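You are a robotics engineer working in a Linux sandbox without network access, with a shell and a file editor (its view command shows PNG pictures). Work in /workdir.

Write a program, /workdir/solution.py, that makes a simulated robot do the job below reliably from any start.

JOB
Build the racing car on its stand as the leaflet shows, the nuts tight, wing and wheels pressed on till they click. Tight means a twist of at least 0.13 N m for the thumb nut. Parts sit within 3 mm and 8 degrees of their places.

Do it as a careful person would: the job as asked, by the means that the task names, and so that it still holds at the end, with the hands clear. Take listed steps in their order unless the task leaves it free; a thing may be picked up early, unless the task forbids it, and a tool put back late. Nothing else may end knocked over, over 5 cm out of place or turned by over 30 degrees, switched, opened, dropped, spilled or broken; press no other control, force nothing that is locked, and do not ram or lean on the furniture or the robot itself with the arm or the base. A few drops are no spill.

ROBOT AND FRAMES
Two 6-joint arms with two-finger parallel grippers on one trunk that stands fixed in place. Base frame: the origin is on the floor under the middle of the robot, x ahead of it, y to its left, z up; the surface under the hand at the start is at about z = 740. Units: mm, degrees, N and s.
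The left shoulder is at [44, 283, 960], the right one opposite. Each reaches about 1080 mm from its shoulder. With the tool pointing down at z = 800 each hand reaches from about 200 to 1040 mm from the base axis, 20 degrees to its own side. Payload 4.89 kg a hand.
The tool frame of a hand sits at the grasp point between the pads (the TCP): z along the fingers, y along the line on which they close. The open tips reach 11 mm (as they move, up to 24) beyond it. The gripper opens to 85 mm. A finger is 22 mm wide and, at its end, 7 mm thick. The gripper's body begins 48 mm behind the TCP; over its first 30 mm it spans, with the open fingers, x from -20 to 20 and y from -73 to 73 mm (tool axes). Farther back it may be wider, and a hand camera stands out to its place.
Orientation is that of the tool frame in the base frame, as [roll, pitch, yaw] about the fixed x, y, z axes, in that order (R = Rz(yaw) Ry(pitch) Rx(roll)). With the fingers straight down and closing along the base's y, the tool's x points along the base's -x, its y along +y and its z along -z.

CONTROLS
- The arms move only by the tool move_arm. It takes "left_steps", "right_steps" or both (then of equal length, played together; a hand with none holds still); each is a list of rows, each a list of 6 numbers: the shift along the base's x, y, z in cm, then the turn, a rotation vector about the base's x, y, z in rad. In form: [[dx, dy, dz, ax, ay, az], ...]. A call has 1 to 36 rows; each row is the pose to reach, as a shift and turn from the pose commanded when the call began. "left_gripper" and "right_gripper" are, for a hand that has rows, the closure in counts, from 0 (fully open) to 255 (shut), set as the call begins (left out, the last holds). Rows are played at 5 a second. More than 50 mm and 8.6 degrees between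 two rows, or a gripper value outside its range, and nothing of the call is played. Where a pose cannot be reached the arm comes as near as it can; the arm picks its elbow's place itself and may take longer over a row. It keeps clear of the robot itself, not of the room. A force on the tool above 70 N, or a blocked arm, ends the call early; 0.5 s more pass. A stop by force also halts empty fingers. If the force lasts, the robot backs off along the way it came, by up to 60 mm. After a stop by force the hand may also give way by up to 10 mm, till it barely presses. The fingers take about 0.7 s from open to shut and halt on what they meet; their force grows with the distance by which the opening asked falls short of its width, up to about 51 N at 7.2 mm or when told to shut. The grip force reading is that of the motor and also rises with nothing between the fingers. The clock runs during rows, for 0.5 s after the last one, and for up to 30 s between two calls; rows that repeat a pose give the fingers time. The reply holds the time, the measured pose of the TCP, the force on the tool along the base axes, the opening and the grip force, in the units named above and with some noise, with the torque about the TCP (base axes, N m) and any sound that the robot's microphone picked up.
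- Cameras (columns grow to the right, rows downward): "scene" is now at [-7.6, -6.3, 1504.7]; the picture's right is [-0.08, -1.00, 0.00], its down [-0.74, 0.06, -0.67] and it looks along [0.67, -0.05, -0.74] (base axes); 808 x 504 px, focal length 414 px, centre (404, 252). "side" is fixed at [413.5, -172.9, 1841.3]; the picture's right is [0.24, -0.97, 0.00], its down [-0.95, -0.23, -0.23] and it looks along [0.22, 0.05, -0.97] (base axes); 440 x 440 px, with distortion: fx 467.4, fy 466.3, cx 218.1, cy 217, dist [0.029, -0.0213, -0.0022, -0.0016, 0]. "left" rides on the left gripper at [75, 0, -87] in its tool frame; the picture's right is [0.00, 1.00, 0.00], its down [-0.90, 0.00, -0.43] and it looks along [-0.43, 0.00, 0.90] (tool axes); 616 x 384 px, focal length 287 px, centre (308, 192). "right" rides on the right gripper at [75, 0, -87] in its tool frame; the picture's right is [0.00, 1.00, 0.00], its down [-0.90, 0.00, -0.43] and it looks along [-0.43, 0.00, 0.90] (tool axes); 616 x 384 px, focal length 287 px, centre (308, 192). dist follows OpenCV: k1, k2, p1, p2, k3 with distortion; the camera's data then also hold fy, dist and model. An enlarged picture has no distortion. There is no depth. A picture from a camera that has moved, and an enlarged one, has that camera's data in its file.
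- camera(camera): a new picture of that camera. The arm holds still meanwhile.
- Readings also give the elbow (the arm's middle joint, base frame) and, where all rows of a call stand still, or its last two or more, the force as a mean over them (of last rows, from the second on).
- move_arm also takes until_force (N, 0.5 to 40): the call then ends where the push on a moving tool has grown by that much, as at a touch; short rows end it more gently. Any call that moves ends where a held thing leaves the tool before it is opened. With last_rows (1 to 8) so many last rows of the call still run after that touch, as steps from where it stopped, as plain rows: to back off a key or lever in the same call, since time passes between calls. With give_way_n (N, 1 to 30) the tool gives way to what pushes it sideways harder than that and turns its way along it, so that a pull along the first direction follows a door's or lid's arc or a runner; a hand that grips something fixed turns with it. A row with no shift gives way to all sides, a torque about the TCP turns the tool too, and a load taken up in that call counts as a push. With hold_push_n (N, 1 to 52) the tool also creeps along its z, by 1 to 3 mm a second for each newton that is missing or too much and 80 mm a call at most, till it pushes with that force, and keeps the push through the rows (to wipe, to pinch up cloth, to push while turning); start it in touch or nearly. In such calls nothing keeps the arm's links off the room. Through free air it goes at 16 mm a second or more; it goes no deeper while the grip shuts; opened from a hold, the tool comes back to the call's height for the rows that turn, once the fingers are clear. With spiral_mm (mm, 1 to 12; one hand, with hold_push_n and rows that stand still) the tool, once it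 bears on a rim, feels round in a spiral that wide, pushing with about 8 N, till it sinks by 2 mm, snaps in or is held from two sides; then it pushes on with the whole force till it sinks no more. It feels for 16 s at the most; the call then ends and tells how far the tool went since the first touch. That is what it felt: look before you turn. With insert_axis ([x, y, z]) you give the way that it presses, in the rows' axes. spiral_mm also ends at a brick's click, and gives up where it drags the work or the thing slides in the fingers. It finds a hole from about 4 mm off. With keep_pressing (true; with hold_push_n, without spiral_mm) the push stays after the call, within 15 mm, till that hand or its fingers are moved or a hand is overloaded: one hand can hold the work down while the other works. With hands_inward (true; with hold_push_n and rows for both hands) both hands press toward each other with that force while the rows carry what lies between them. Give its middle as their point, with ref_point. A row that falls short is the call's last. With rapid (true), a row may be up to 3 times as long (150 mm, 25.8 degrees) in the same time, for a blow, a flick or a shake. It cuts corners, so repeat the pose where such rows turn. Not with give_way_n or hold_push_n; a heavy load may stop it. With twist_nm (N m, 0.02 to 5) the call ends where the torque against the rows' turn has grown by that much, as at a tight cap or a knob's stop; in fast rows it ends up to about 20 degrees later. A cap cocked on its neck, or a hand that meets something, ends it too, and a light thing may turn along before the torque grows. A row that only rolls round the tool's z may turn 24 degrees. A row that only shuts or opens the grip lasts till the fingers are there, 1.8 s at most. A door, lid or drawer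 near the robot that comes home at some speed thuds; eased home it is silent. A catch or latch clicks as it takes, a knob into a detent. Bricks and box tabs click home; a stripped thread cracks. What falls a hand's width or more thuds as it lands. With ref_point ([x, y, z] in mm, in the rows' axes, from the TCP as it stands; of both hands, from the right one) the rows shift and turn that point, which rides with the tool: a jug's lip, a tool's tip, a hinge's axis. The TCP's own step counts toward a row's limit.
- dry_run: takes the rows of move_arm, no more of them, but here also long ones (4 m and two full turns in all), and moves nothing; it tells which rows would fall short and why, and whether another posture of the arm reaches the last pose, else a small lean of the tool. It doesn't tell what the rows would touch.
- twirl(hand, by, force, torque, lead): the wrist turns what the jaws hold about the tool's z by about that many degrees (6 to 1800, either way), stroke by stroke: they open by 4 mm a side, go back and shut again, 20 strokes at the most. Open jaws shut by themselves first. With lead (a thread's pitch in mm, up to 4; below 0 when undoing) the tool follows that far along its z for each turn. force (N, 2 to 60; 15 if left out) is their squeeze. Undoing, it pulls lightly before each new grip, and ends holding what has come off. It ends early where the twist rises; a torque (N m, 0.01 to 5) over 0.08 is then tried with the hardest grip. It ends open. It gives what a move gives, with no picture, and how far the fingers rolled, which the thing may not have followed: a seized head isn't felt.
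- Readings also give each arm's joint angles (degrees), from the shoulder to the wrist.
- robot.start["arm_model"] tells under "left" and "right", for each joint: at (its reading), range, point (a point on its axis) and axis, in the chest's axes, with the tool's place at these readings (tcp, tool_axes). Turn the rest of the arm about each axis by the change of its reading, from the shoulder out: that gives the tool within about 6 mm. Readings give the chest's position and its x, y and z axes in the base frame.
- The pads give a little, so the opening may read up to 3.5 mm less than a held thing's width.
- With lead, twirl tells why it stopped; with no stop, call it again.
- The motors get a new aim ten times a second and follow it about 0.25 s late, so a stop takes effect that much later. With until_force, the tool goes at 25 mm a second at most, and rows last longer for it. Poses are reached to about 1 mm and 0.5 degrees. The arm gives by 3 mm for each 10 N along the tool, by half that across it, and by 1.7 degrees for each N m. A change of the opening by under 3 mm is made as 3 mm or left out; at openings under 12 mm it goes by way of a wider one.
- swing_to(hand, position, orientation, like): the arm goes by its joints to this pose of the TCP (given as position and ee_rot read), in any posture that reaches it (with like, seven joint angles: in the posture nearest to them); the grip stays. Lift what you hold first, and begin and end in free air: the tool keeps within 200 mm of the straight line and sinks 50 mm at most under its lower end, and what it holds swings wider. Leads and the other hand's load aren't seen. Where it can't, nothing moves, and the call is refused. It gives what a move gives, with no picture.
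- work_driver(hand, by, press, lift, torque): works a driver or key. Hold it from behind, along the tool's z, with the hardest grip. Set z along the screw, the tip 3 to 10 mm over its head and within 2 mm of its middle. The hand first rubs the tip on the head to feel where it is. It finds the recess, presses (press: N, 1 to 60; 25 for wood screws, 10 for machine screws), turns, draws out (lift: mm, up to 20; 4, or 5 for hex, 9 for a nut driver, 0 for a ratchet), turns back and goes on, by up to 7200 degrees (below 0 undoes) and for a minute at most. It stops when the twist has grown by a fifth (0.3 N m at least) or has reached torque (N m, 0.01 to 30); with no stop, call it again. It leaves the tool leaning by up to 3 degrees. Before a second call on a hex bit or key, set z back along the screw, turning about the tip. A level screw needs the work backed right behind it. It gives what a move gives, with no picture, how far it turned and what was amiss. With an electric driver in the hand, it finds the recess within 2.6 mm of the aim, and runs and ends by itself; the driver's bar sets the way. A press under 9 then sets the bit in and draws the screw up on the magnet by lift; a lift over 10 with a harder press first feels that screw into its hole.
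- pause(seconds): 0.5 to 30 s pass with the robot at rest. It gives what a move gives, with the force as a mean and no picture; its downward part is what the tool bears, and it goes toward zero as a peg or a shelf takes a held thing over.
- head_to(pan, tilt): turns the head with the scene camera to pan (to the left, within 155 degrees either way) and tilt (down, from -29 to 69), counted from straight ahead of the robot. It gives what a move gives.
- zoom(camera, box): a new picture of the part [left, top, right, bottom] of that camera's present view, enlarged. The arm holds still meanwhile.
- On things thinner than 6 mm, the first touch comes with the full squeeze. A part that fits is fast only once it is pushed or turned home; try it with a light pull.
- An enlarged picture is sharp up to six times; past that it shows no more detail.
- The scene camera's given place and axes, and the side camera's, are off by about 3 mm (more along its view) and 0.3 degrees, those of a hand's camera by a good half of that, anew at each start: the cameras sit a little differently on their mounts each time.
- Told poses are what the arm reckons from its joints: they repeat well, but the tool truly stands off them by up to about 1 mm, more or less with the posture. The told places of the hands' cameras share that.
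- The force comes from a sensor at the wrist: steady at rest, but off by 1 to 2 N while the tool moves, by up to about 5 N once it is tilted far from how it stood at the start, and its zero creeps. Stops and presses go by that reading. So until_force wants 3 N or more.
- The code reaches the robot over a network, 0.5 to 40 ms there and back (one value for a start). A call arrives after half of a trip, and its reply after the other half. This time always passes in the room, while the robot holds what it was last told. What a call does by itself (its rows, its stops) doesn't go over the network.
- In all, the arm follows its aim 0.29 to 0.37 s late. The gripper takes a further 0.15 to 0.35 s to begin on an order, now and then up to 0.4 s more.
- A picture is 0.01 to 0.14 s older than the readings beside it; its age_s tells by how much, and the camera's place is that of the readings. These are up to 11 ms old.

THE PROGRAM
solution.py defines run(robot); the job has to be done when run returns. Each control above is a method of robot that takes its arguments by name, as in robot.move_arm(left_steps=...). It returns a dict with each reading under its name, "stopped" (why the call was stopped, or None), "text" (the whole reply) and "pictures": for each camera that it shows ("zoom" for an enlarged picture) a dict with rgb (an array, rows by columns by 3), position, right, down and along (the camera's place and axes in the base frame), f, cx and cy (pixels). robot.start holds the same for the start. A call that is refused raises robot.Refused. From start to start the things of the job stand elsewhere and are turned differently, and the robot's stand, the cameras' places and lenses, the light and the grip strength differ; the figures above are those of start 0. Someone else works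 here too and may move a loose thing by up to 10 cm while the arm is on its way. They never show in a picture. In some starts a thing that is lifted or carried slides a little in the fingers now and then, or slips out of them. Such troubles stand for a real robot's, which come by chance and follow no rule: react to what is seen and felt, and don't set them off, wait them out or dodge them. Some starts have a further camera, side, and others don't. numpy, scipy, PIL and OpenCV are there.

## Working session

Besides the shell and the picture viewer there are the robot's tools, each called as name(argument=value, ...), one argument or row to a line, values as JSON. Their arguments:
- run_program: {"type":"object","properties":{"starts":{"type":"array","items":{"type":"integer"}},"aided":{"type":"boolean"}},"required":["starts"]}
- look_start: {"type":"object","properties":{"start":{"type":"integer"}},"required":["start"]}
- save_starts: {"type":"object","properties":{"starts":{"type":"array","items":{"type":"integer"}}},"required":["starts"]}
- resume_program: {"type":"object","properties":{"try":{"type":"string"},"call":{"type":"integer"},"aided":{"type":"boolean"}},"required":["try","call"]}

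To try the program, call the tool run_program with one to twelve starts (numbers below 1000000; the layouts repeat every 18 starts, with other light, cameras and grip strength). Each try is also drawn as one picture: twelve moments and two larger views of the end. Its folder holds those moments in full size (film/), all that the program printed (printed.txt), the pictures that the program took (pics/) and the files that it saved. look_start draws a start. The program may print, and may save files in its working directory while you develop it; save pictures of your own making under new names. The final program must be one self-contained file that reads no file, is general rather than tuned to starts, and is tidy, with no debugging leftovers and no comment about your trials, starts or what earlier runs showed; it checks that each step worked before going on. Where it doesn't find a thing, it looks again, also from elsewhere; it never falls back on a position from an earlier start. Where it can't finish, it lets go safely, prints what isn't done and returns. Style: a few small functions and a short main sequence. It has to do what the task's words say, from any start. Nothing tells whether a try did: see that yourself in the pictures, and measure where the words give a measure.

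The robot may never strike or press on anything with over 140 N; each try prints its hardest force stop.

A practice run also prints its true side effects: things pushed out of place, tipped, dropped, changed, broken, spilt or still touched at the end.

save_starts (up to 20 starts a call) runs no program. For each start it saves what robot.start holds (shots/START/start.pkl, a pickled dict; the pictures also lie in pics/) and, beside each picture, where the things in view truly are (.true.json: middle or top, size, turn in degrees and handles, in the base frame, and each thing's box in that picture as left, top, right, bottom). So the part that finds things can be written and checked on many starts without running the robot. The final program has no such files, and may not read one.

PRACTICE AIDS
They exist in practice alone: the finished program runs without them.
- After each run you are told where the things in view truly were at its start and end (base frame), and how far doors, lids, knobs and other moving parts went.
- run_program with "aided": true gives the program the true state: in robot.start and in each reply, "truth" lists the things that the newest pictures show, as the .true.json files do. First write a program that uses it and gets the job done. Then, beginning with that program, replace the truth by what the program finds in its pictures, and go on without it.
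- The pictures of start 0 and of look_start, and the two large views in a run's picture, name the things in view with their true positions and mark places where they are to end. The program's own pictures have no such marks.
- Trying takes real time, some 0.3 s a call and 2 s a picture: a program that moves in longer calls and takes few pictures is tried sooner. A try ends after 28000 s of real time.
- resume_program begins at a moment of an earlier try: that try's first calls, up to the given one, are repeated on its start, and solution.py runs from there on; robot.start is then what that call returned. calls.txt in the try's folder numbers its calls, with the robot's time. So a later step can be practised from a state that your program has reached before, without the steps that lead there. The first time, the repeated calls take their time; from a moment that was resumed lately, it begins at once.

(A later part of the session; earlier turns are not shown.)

```bash
cd /workdir && ls && wc -l src/* && ls dev runs
```

```text
dev
pics
runs
shots
solution.py
src
start0
  176 src/a_geometry.py
  106 src/b_models.py
  276 src/c_vision.py
  169 src/d_motion.py
  122 src/e_parts.py
  226 src/f_bench.py
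  182 src/g_finding.py
  355 src/h_steps.py
 1612 total
dev:
ba.py
build.py
cal.pkl
cal2.pkl
calls.py
dimfit.py
e1.py
e2.py
fit_chassis.py
fit_parts.py
jumps.py
lib.py
mont.py
pic.py
replay.py
snap.py
sub.py
t1.py
t2.py
t3.py
t4.py
t5.py
t6.py
t_cal.py
t_chassis.py
t_det.py
t_det2.py
t_fing.py
t_lay.py
t_plan.py
tr.py
wrap.py
x1.py
xlib.py

runs:
002_start0
003_start11
004_start11
005_start11
006_start11
007_start11
008_start11
009_start0
009_start1
010_start2
010_start3
010_start4
010_start5
010_start6
010_start7
010_start8
010_start9
011_start10
011_start11
011_start12
011_start13
011_start14
011_start15
011_start16
011_start17
012_start3
013_start3
014_start3
014_start9
015_start3
015_start9
016_start3
016_start9
017_start9
018_start9
019_start9
020_start9
021_start9
022_start9
023_start9
024_start9
025_start18
025_start21
025_start25
025_start31
026_start9
027_start9
028_start9
029_start9
030_start9
031_start9
```

```bash
cd /workdir && cat src/a_*.py src/d_*.py src/e_*.py
```

```text
"""Builds the racing car on its stand, step by step as its leaflet shows.

Poses are 4x4 matrices; units are mm, degrees and N. Every thing is modelled as a few convex solids. The same
models serve to find things by colour, to measure their poses by their edges, and to keep the hands clear of them.
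"""
from contextlib import suppress
from dataclasses import dataclass
from functools import cache, cached_property
from itertools import chain, islice, product

import cv2
import numpy as np
from scipy.spatial.transform import Rotation


# ---------------------------------------------------------------- poses and solids

def shift(x=0.0, y=0.0, z=0.0):
    pose = np.eye(4)
    pose[:3, 3] = x, y, z
    return pose


def turn(axes, angles):
    pose = np.eye(4)
    pose[:3, :3] = Rotation.from_euler(axes, angles, degrees=True).as_matrix()
    return pose


def nudge(step):
    """The pose of a shift and a rotation vector (rad)."""
    pose = shift(*step[:3])
    pose[:3, :3] = Rotation.from_rotvec(step[3:]).as_matrix()
    return pose


def inverse(pose):
    return np.linalg.inv(pose)


def apply(pose, points):
    return np.asarray(points, float) @ pose[:3, :3].T + pose[:3, 3]


def heading(pose):
    return np.degrees(np.arctan2(pose[1, 0], pose[0, 0]))


def gap(a, b):
    """The shift and the rotation vector that lead from pose a to pose b."""
    return b[:3, 3] - a[:3, 3], Rotation.from_matrix(b[:3, :3] @ a[:3, :3].T).as_rotvec()


def apart(a, b):
    """The distance and the angle between two poses."""
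    move, spin = gap(a, b)
    return np.linalg.norm(move), np.degrees(np.linalg.norm(spin))


def unit(vectors):
    return vectors / np.maximum(np.linalg.norm(vectors, axis=-1, keepdims=True), 1e-9)


class Solid:
    """A convex outline swept along an axis. With low == high it is a mark on a face that looks along `facing`."""

    def __init__(self, outline, low, high, axis="z", colour=None, edges=True, facing=1):
        outline = np.array(outline, float)
        self.outline = outline[cv2.convexHull(outline.astype(np.float32), returnPoints=False).ravel()]
        self.low, self.high = sorted((low, high))
        self.roll, self.colour, self.edges, self.facing = ("xyz".index(axis) + 1) % 3, colour, edges, facing
        sides = np.roll(self.outline, -1, 0) - self.outline
        self.lengths = np.linalg.norm(sides, axis=1)
        self.along = self.place(unit(sides), 0)
        self.outward = self.place(unit(sides[:, ::-1] * [1, -1]), 0)
        self.up = self.place(np.zeros((1, 2)), 1)[0]
        self.corners = np.vstack([self.place(self.outline, self.low), self.place(self.outline, self.high)])
        self.least, self.most = self.corners.min(0), self.corners.max(0)

    def place(self, flat, height):
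        return np.roll(np.c_[flat, np.broadcast_to(height, len(flat))], self.roll, axis=1)

    def beyond(self, other, eye):
        """Whether it lies on a side of another solid that is turned away from the eye."""
        return ((self.least > other.most - 0.01) & (eye < self.least)
                | (self.most < other.least + 0.01) & (eye > self.most)).any()

    def planes(self):
        normals = np.vstack([self.outward, self.up, -self.up])
        return np.c_[normals, (normals @ self.corners.T).max(1)]

    def edge_samples(self, spacing):
        """Rows of a point, the edge's direction, the normals of both faces, and whether the edge is sharp."""
        rows, flat = [], self.low == self.high
        ends = np.cumsum(self.lengths)
        count = max(int(ends[-1] / spacing), 12)
        for run in (np.arange(count) + 0.5) * ends[-1] / count:
            i = np.searchsorted(ends, run)
            foot = self.corners[i] + self.along[i] * (run - ends[i] + self.lengths[i])
            if flat:
                rows.append([*foot, *self.along[i], *self.up * self.facing, *self.up * self.facing, 1])
            else:
                rows.append([*foot, *self.along[i], *self.outward[i], *-self.up, 1])
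                rows.append([*foot + self.up * (self.high - self.low), *self.along[i], *self.outward[i], *self.up, 1])
        for i, rise in product(range(len(ends)), np.arange(spacing / 2, self.high - self.low, spacing)):
            a, b = self.outward[i - 1], self.outward[i]
            rows.append([*self.corners[i] + self.up * rise, *self.up, *a, *b, a @ b < 0.75])
        return rows


def rounded(u0, u1, v0, v1, radius, steps=4):
    arc = np.linspace(0, np.pi / 2, steps + 1)
    middles = ((u1 - radius, v1 - radius), (u0 + radius, v1 - radius), (u0 + radius, v0 + radius),
               (u1 - radius, v0 + radius))
    points = [(u + radius * np.cos(a + k * np.pi / 2), v + radius * np.sin(a + k * np.pi / 2))
              for k, (u, v) in enumerate(middles) for a in arc]
    return np.unique(np.round(points, 3), axis=0)


def box(x0, x1, y0, y1, z0, z1, colour=None, radius=0.0, **options):
    return Solid(rounded(*sorted((x0, x1)), *sorted((y0, y1)), radius), z0, z1, "z", colour, **options)


def rod(axis, u, v, radius, low, high, colour=None, **options):
    """A cylinder; u and v are the two coordinates that follow its axis in the order x, y, z."""
    outline = rounded(u - radius, u + radius, v - radius, v + radius, radius, 4 if radius < 6 else 7)
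    return Solid(outline, low, high, axis, colour, **options)


class Model:
    """The shape of a thing in its own frame; its main body comes first."""

    def __init__(self, *solids, spacing=1.5):
        self.solids, self.spacing = solids, spacing
        self.bodies = [s for s in solids if s.high > s.low]
        planes = [s.planes() for s in self.bodies]
        self.planes = np.vstack(planes).astype(np.float32)
        self.first = np.cumsum([0] + [len(p) for p in planes[:-1]])
        self.corners = np.vstack([s.corners for s in self.bodies])
        self.low, self.high = self.corners.min(0), self.corners.max(0)
        self.middle, self.reach = (self.low + self.high) / 2, np.linalg.norm(self.high - self.low) / 2

    @cached_property
    def edges(self):
        return np.array([row for s in self.solids if s.edges for row in s.edge_samples(self.spacing)])

    @cached_property
    def points(self):
        return np.vstack([self.corners[::2], [row[:3] for s in self.bodies for row in s.edge_samples(7)]])

    def distance(self, points):
        """How far points lie outside the model at least; below zero inside."""
        heights = points.astype(np.float32) @ self.planes[:, :3].T - self.planes[:, 3]
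        return np.maximum.reduceat(heights, self.first, axis=1).min(1)

    def hides(self, eye, points):
        """Which points lie behind the model as seen from the eye."""
        rays = (points - eye).astype(np.float32)
        slope = rays @ self.planes[:, :3].T + np.float32(1e-6)
        cross = (self.planes[:, 3] - 0.05 - self.planes[:, :3] @ eye).astype(np.float32) / slope
        enter = np.maximum.reduceat(np.where(slope < 0, cross, 0), self.first, axis=1)
        leave = np.minimum.reduceat(np.where(slope > 0, cross, 1), self.first, axis=1)
        return ((np.minimum(leave, 1) - enter) * np.linalg.norm(rays, axis=1)[:, None] > 0.3).any(1)


def collide(one, pose_one, other, pose_other, margin):
    """Whether two models come nearer to each other than the margin."""
    if np.linalg.norm(apply(pose_one, one.middle) - apply(pose_other, other.middle)) > one.reach + other.reach + margin:
        return False
    relative = inverse(pose_other) @ pose_one
    for source, target, pose in ((one, other, relative), (other, one, inverse(relative))):
        points = apply(pose, source.points)
        points = points[((points > target.low - margin) & (points < target.high + margin)).all(1)]
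        if len(points) and target.distance(points).min() < margin:
            return True
    return False


# ---------------------------------------------------------------- the arms

DOWN = turn("y", 180)


class Trouble(Exception):
    """A step did not go as planned."""


class Hopeless(Exception):
    """The job cannot be finished."""


def posture(sign, tool):
    """The centres of the wrist's housings and its roll angle at a pose of the tool, or None out of reach."""
    shoulder, wrist = np.array([60, 420 * sign, 960]), apply(tool, (0, 0, -242))
    way = wrist - shoulder
    if np.hypot(*way[:2]) < 220:
        return None
    swing = np.arctan2(way[1], way[0]) + sign * np.arcsin(134 / np.hypot(*way[:2]))
    across = np.array([-np.sin(swing), np.cos(swing), 0])
    x, y, z = tool[:3, 2]
    link = np.array([-z * across[1], z * across[0], x * across[1] - y * across[0]])
    housing = wrist - 100 * unit(link)
    forearm = housing + 134 * sign * across
    roll = np.degrees(np.arctan2(link @ tool[:3, 1], -link @ tool[:3, 0]))
    if np.linalg.norm(link) < 0.45 or abs(roll) > 171 or not 230 < np.linalg.norm(forearm - shoulder) < 800:
        return None
    return np.array([wrist, housing, forearm]), roll


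def straight(sign, start, goal, step):
    """Poses on the line to the goal, with the wrist rolling the way that its range allows; None out of reach."""
    relative = Rotation.from_matrix(start[:3, :3].T @ goal[:3, :3])
    quat = relative.as_quat(canonical=True)
    twist = 2 * np.arctan2(quat[2], quat[3])
    swing = (relative * Rotation.from_rotvec((0, 0, -twist))).as_rotvec()
    move = goal[:3, 3] - start[:3, 3]
    for roll in (twist, twist - np.copysign(2 * np.pi, twist)):
        count = int(max(np.linalg.norm(move) / step, np.hypot(np.linalg.norm(swing), roll) / 0.14)) + 1
        poses = [shift(*move * k) @ start @ nudge([0, 0, 0, *swing * k]) @ nudge([0, 0, 0, 0, 0, roll * k])
                 for k in np.arange(1, count + 1) / count]
        postures = [posture(sign, pose) for pose in poses]
        before = posture(sign, start)
        if all(postures) and np.abs(np.diff([p[1] for p in [before or postures[0], *postures]])).max() < 90:
            return poses
    return None


def play(robot, paths, opening=None, **options):
    """Moves hands through poses that lie a row apart; returns the last reply."""
    for first in range(0, max(map(len, paths.values())), 36):
        for hand, poses in paths.items():
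            steps = [gap(hand.aim, pose) for pose in poses[first:first + 36]]
            options[hand.side + "_steps"] = [np.r_[move / 10, spin].tolist() for move, spin in steps]
            if opening is not None:
                options[hand.side + "_gripper"] = int(round(255 * np.clip(1 - opening / WIDEST, 0, 1)))
        reply = robot.move_arm(**options)
        for hand, poses in paths.items():
            hand.aim = poses[first:first + 36][-1]
            hand.read(reply)
        if reply["stopped"]:
            break
    return reply


class Hand:
    """One arm with its gripper and camera.

    `aim` is the commanded pose of the tool and `pose` the measured one. While it has a `load`, `hold` is the tool's
    pose in the frame of that thing. From among things, `way_out` is the free pose to draw back to.
    """

    def __init__(self, robot, side):
        self.robot, self.side, self.sign = robot, side, 1 if side == "left" else -1
        self.camera, self.mount = Camera(robot, side), CAMERA
        self.load = self.hold = self.width = self.way_out = self.idle_force = None
        self.clicked = False
        self.read(robot.start)
        self.aim = self.pose

    def read(self, reply):
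        self.pose = shift(*reply[self.side + "_position"]) @ turn("xyz", reply[self.side + "_ee_rot"])
        self.opening = reply[self.side + "_opening"]
        self.force = np.array(reply.get(self.side + "_mean force", reply[self.side + "_contact_force"]))
        self.clicked |= any(sound in str(reply.get("heard")) for sound in ("snap", "click"))
        if reply.get("stopped"):
            self.aim = self.pose

    def holds(self):
        return self.width - min(7, self.width / 2) < self.opening < self.width + 3

    def check_load(self, reply):
        if self.load and ("left the tool" in (reply["stopped"] or "") or not self.holds()):
            raise Trouble(f"the {self.load.kind.name} slipped out of the fingers")

    def follow(self, poses, opening=None):
        """Moves through poses in free air, and corrects the last one if need be."""
        for _ in range(2):
            reply = play(self.robot, {self: poses + poses[-1:]}, opening)
            self.check_load(reply)
            distance, angle = apart(self.pose, poses[-1])
            if reply["stopped"] or distance > 3 and np.linalg.norm(self.force) > 9:
                raise Trouble(f"the {self.side} arm met something")
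            if distance < 3 and angle < 2:
                return
            self.aim = self.pose
            poses = self.line(poses[-1], 10)
        raise Trouble(f"the {self.side} arm did not arrive")

    def line(self, goal, step):
        poses = straight(self.sign, self.aim, goal, step)
        if poses is None:
            raise Trouble(f"the {self.side} arm cannot reach that far")
        return poses

    def move(self, goal, step=20):
        self.follow(self.line(goal, step))

    def feel(self, goal, force, step):
        """Moves gently to the goal; returns whether it touched something on the way."""
        start, way = self.aim, unit(gap(self.aim, goal)[0])
        reply = play(self.robot, {self: self.line(goal, step)}, until_force=force)
        self.check_load(reply)
        if "on the row's line" in (reply["stopped"] or ""):
            self.aim = shift(*way * (way @ gap(start, self.pose)[0])) @ start
        return bool(reply["stopped"])

    def bring(self, goal):
        """Moves the load to a pose near by, and works off what the joints' friction leaves undone."""
        self.move(goal @ self.hold, 5)
        for _ in range(3):
            miss = gap(self.carried().pose, goal)[0]
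            if np.linalg.norm(miss) < 0.3:
                return
            self.move(shift(*miss) @ self.aim)

    def grip(self, opening):
        play(self.robot, {self: [self.aim] * 5}, opening)

    def draw_back(self):
        if self.way_out is not None:
            self.move(self.way_out)
            self.way_out = None

    def look(self, *frames):
        """Lets the arm settle and takes a view for each frame of points, a whole picture for None."""
        self.read(self.robot.pause(seconds=0.5))
        if max(apart(self.aim, self.pose)) > 1.2:
            self.aim = self.pose
        return [self.camera.snap(self.pose @ self.mount, points) for points in frames]

    def calibrate(self):
        """Finds how the camera sits on its mount from where it sees the finger tips."""
        sights = []
        for opening in (12, 40, 85):
            self.grip(opening)
            view, = self.look(apply(self.pose, np.vstack([pads(85).corners, pads(12).corners])))
            sights.append((view, pads(self.opening), self.pose, False))
        self.mount = self.mount @ align(sights, self.pose, (0,) * 6, (2, 2, 3, 0.12, 0.15, 0.15))[1]

    def carried(self):
        return Thing(self.load.kind, self.pose @ inverse(self.hold))

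    def shapes(self):
        carried = [(self.load.kind.model, self.carried().pose)] if self.load else []
        return [(gripper(round(self.opening)), self.pose), *carried]


# ---------------------------------------------------------------- the parts and their places

ONE_WAY = [np.eye(4)]
TWO_WAYS = [np.eye(4), turn("z", 180)]
UP = np.array([0.0, 0.0, 1.0])


SIDES, ENDS, BACK = (("x", 90), ("x", -90)), (("y", 90), ("y", -90)), (("x", 180),)


def any_way(axis):
    return [turn(axis, angle) for angle in range(0, 360, 15)]


@dataclass(eq=False)
class Kind:
    """A sort of part."""
    name: str
    model: Model
    colour: str             # the colour by which it is spotted
    twins: list             # turns that make no difference to it
    grips: list             # points to grip, each with the axis along which the fingers close and the width there
    tumbles: tuple          # turns from its usual way to lie to the other ones
    travel: float           # how far it slides into its place
    short: float = 0.0      # how much of that is left to do once it has been led in
    push: float = 3.0       # the force with which it is led in; more would tip the car or twist it in the fingers
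    snaps: bool = False     # whether it is pressed home from there before it is let go
    inward: tuple = (0, 0, -1)
    plain: float = 0.5      # the score from which it counts as plainly seen
    count: int = 1
    holder: Model = None    # what it stands in until it is taken

    def on_table(self, turned):
        return shift(z=-apply(turned, self.model.corners)[:, 2].min()) @ turned

    @cached_property
    def rests(self):
        """Its ways to lie, the usual one first, each as a pose over the table and the yaw after which it repeats."""
        poses = [shift(z=-(self.holder or self.model).low[2]), *(self.on_table(turn(*way)) for way in self.tumbles)]
        return [(pose, 360 // sum((pose @ twin)[2, :3] @ pose[2, :3] > 0.99 for twin in self.twins)) for pose in poses]

    def tumbled(self, pose):
        """By how many degrees a pose is off the usual way to lie."""
        return min(np.degrees(np.arccos(np.clip((pose @ twin)[2, 2], -1, 1))) for twin in self.twins)

    def leaning(self, rest):
        """Poses on an edge, just over the table, from which it falls into a rest."""
        corners, middle = apply(rest, self.model.corners), apply(rest, self.model.middle)
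        foot = corners[corners[:, 2] < 1] - middle
        for angle, yaw in product((30, 45, 60), range(0, 360, 90)):
            leant = turn("zy", (yaw, angle))
            if apply(leant, foot)[:, 0].max() > 0.2 * np.linalg.norm(apply(leant, foot)[:, ::2], axis=1).max():
                yield shift(z=4) @ self.on_table(leant @ rest)

    @cached_property
    def holds(self):
        """The ways to hold it: the tool's pose in its frame, the width there, and how poor a hold that is."""
        holds = []
        for rank, (point, axis, width) in enumerate(self.grips):
            for lean, roll, aside, depth in product(range(0, 360, 15), (0, 180), (0, -7, 7), (9, 6, 3.5, 1, -1.5)):
                facing = turn("x", 90 * (axis == "z")) @ turn("zyz", (roll, 180 + lean, 90 * (axis == "x")))
                hold = shift(*point) @ facing @ shift(aside, 0, depth - tip(width))
                covers = depth + (6 - abs(aside) / 2) * abs(np.sin(np.radians(2 * lean))) >= 3.5
                if covers and not collide(self.model, np.eye(4), gripper(round(width + 4)), hold, 1.2):
                    holds.append((hold, width, 2 * (9 - depth) + 2 * abs(aside) + rank))
        return holds


@dataclass(eq=False)
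class Thing:
    """A part with its pose. It is `sure` once a hand has seen it there from near by."""
    kind: Kind
    pose: np.ndarray
    sure: bool = False

    @property
    def middle(self):
        return apply(self.pose, self.kind.model.middle)

    def holder(self):
        stands = self.kind.holder and abs(self.pose[2, 3] + self.kind.holder.low[2] - TABLE) < 2.5
        return [(self.kind.holder, self.pose)] if stands else []


chassis = Kind("chassis", CHASSIS, "dark", ONE_WAY, [((-12, -3.5, 48), "y", 20.1)], (("x", 0),), 3,
               plain=0.35, holder=STAND)
controller = Kind("controller", CONTROLLER, "red", TWO_WAYS, [((0, 0, 13), "y", 25.8), ((0, 0, 13), "x", 29.9)],
                  (SIDES[0], ENDS[0], *BACK), 7, push=5.5)
receiver = Kind("receiver", RECEIVER, "yellow", ONE_WAY, [((0, 0, 12.5), "y", 21.7), ((0, 0, 12.5), "x", 29.7)],
                SIDES + ENDS + BACK, 7, push=5.5)
servo = Kind("servo", SERVO, "purple", ONE_WAY,
             [((0, 0, 19), "y", 15.8), ((0, 0, 16), "x", 33.9), ((0, 0, 8), "x", 33.9)],
             (*SIDES, ("y", 90), ("y", -79)), 7, push=5)
motor = Kind("motor", MOTOR, "green", TWO_WAYS,
             [((0, 0, 21.5), "y", 44), *[((0, y, 13), "x", 26.1) for y in (0, -8, 8)]], SIDES[:1], 11.5)
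battery = Kind("battery", BATTERY, "blue", TWO_WAYS,
               [*[((x, 0, 15), "y", 33.8) for x in (0, -28, 28)], ((0, 10, 11), "z", 22)], (SIDES[0], ENDS[0]), 7,
               push=5.5)
strap = Kind("strap", STRAP, "orange", TWO_WAYS,
             [*[((x, 0, 11.5), "y", 11.6) for x in (0, -12, 12)], ((0, 0, 1.6), "y", 16), ((0, 3, 7.25), "z", 14.5)],
             (("x", 101), *BACK), 11, push=4.5)
nut = Kind("thumb nut", NUT, "yellow", any_way("z"), [((0, 0, 7), "y", 18.9)], (SIDES[0], *BACK), 8,
           short=3.7, push=4, count=2)
aerial = Kind("aerial", AERIAL, "pink", any_way("z"), [((0, 0, 104), "y", 4.4), ((0, 0, 27), "y", 9.8)],
              (("x", 91.5),), 16, plain=0.35, holder=BLOCK)
wing = Kind("wing", WING, "white", ONE_WAY, [((0, 0, 12.5), "y", 9.7)], SIDES + ENDS[:1] + BACK, 10.2,
            short=2, snaps=True)
bumper = Kind("bumper", BUMPER, "grey", TWO_WAYS,
              [*[((0, y, 13), "x", 20) for y in (0, -36.5, 36.5)], ((4, 0, 8.2), "z", 16.4)], ENDS[:1], 23, short=16.5)
wheel = Kind("wheel", WHEEL, "dark", any_way("y"), [((0, 0, 0), "x", 55.4)], (("x", 0), *SIDES), 15,
             short=4, push=5, snaps=True, inward=(0, 1, 0), count=4, holder=RACK)
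# The easiest to tell come first, so that what they cover is not taken for one of the others.
KINDS = (wheel, battery, strap, wing, servo, motor, controller, aerial, receiver, nut, bumper)

# The leaflet's steps, with the seats in the chassis's frame.
STEPS = [(controller, shift(28, -25, 43)), (receiver, shift(-12, -25, 43)), (servo, shift(-56, -25, 43)),
         (motor, shift(70, 0, 44.5)), (battery, shift(-14, 24, 43)), (strap, shift(-14, 24, 65)),
         *[(nut, shift(x, y, 68.2)) for x, y in STUDS],
         (aerial, shift(69, -37, 43)), (wing, shift(124, 0, 89.8)), (bumper, shift(-128, 0, 43)),
         *[(wheel, shift(x, s * 67.4, 56) @ turn("z", 90 + s * 90)) for x in (100, -100) for s in BOTH]]
```

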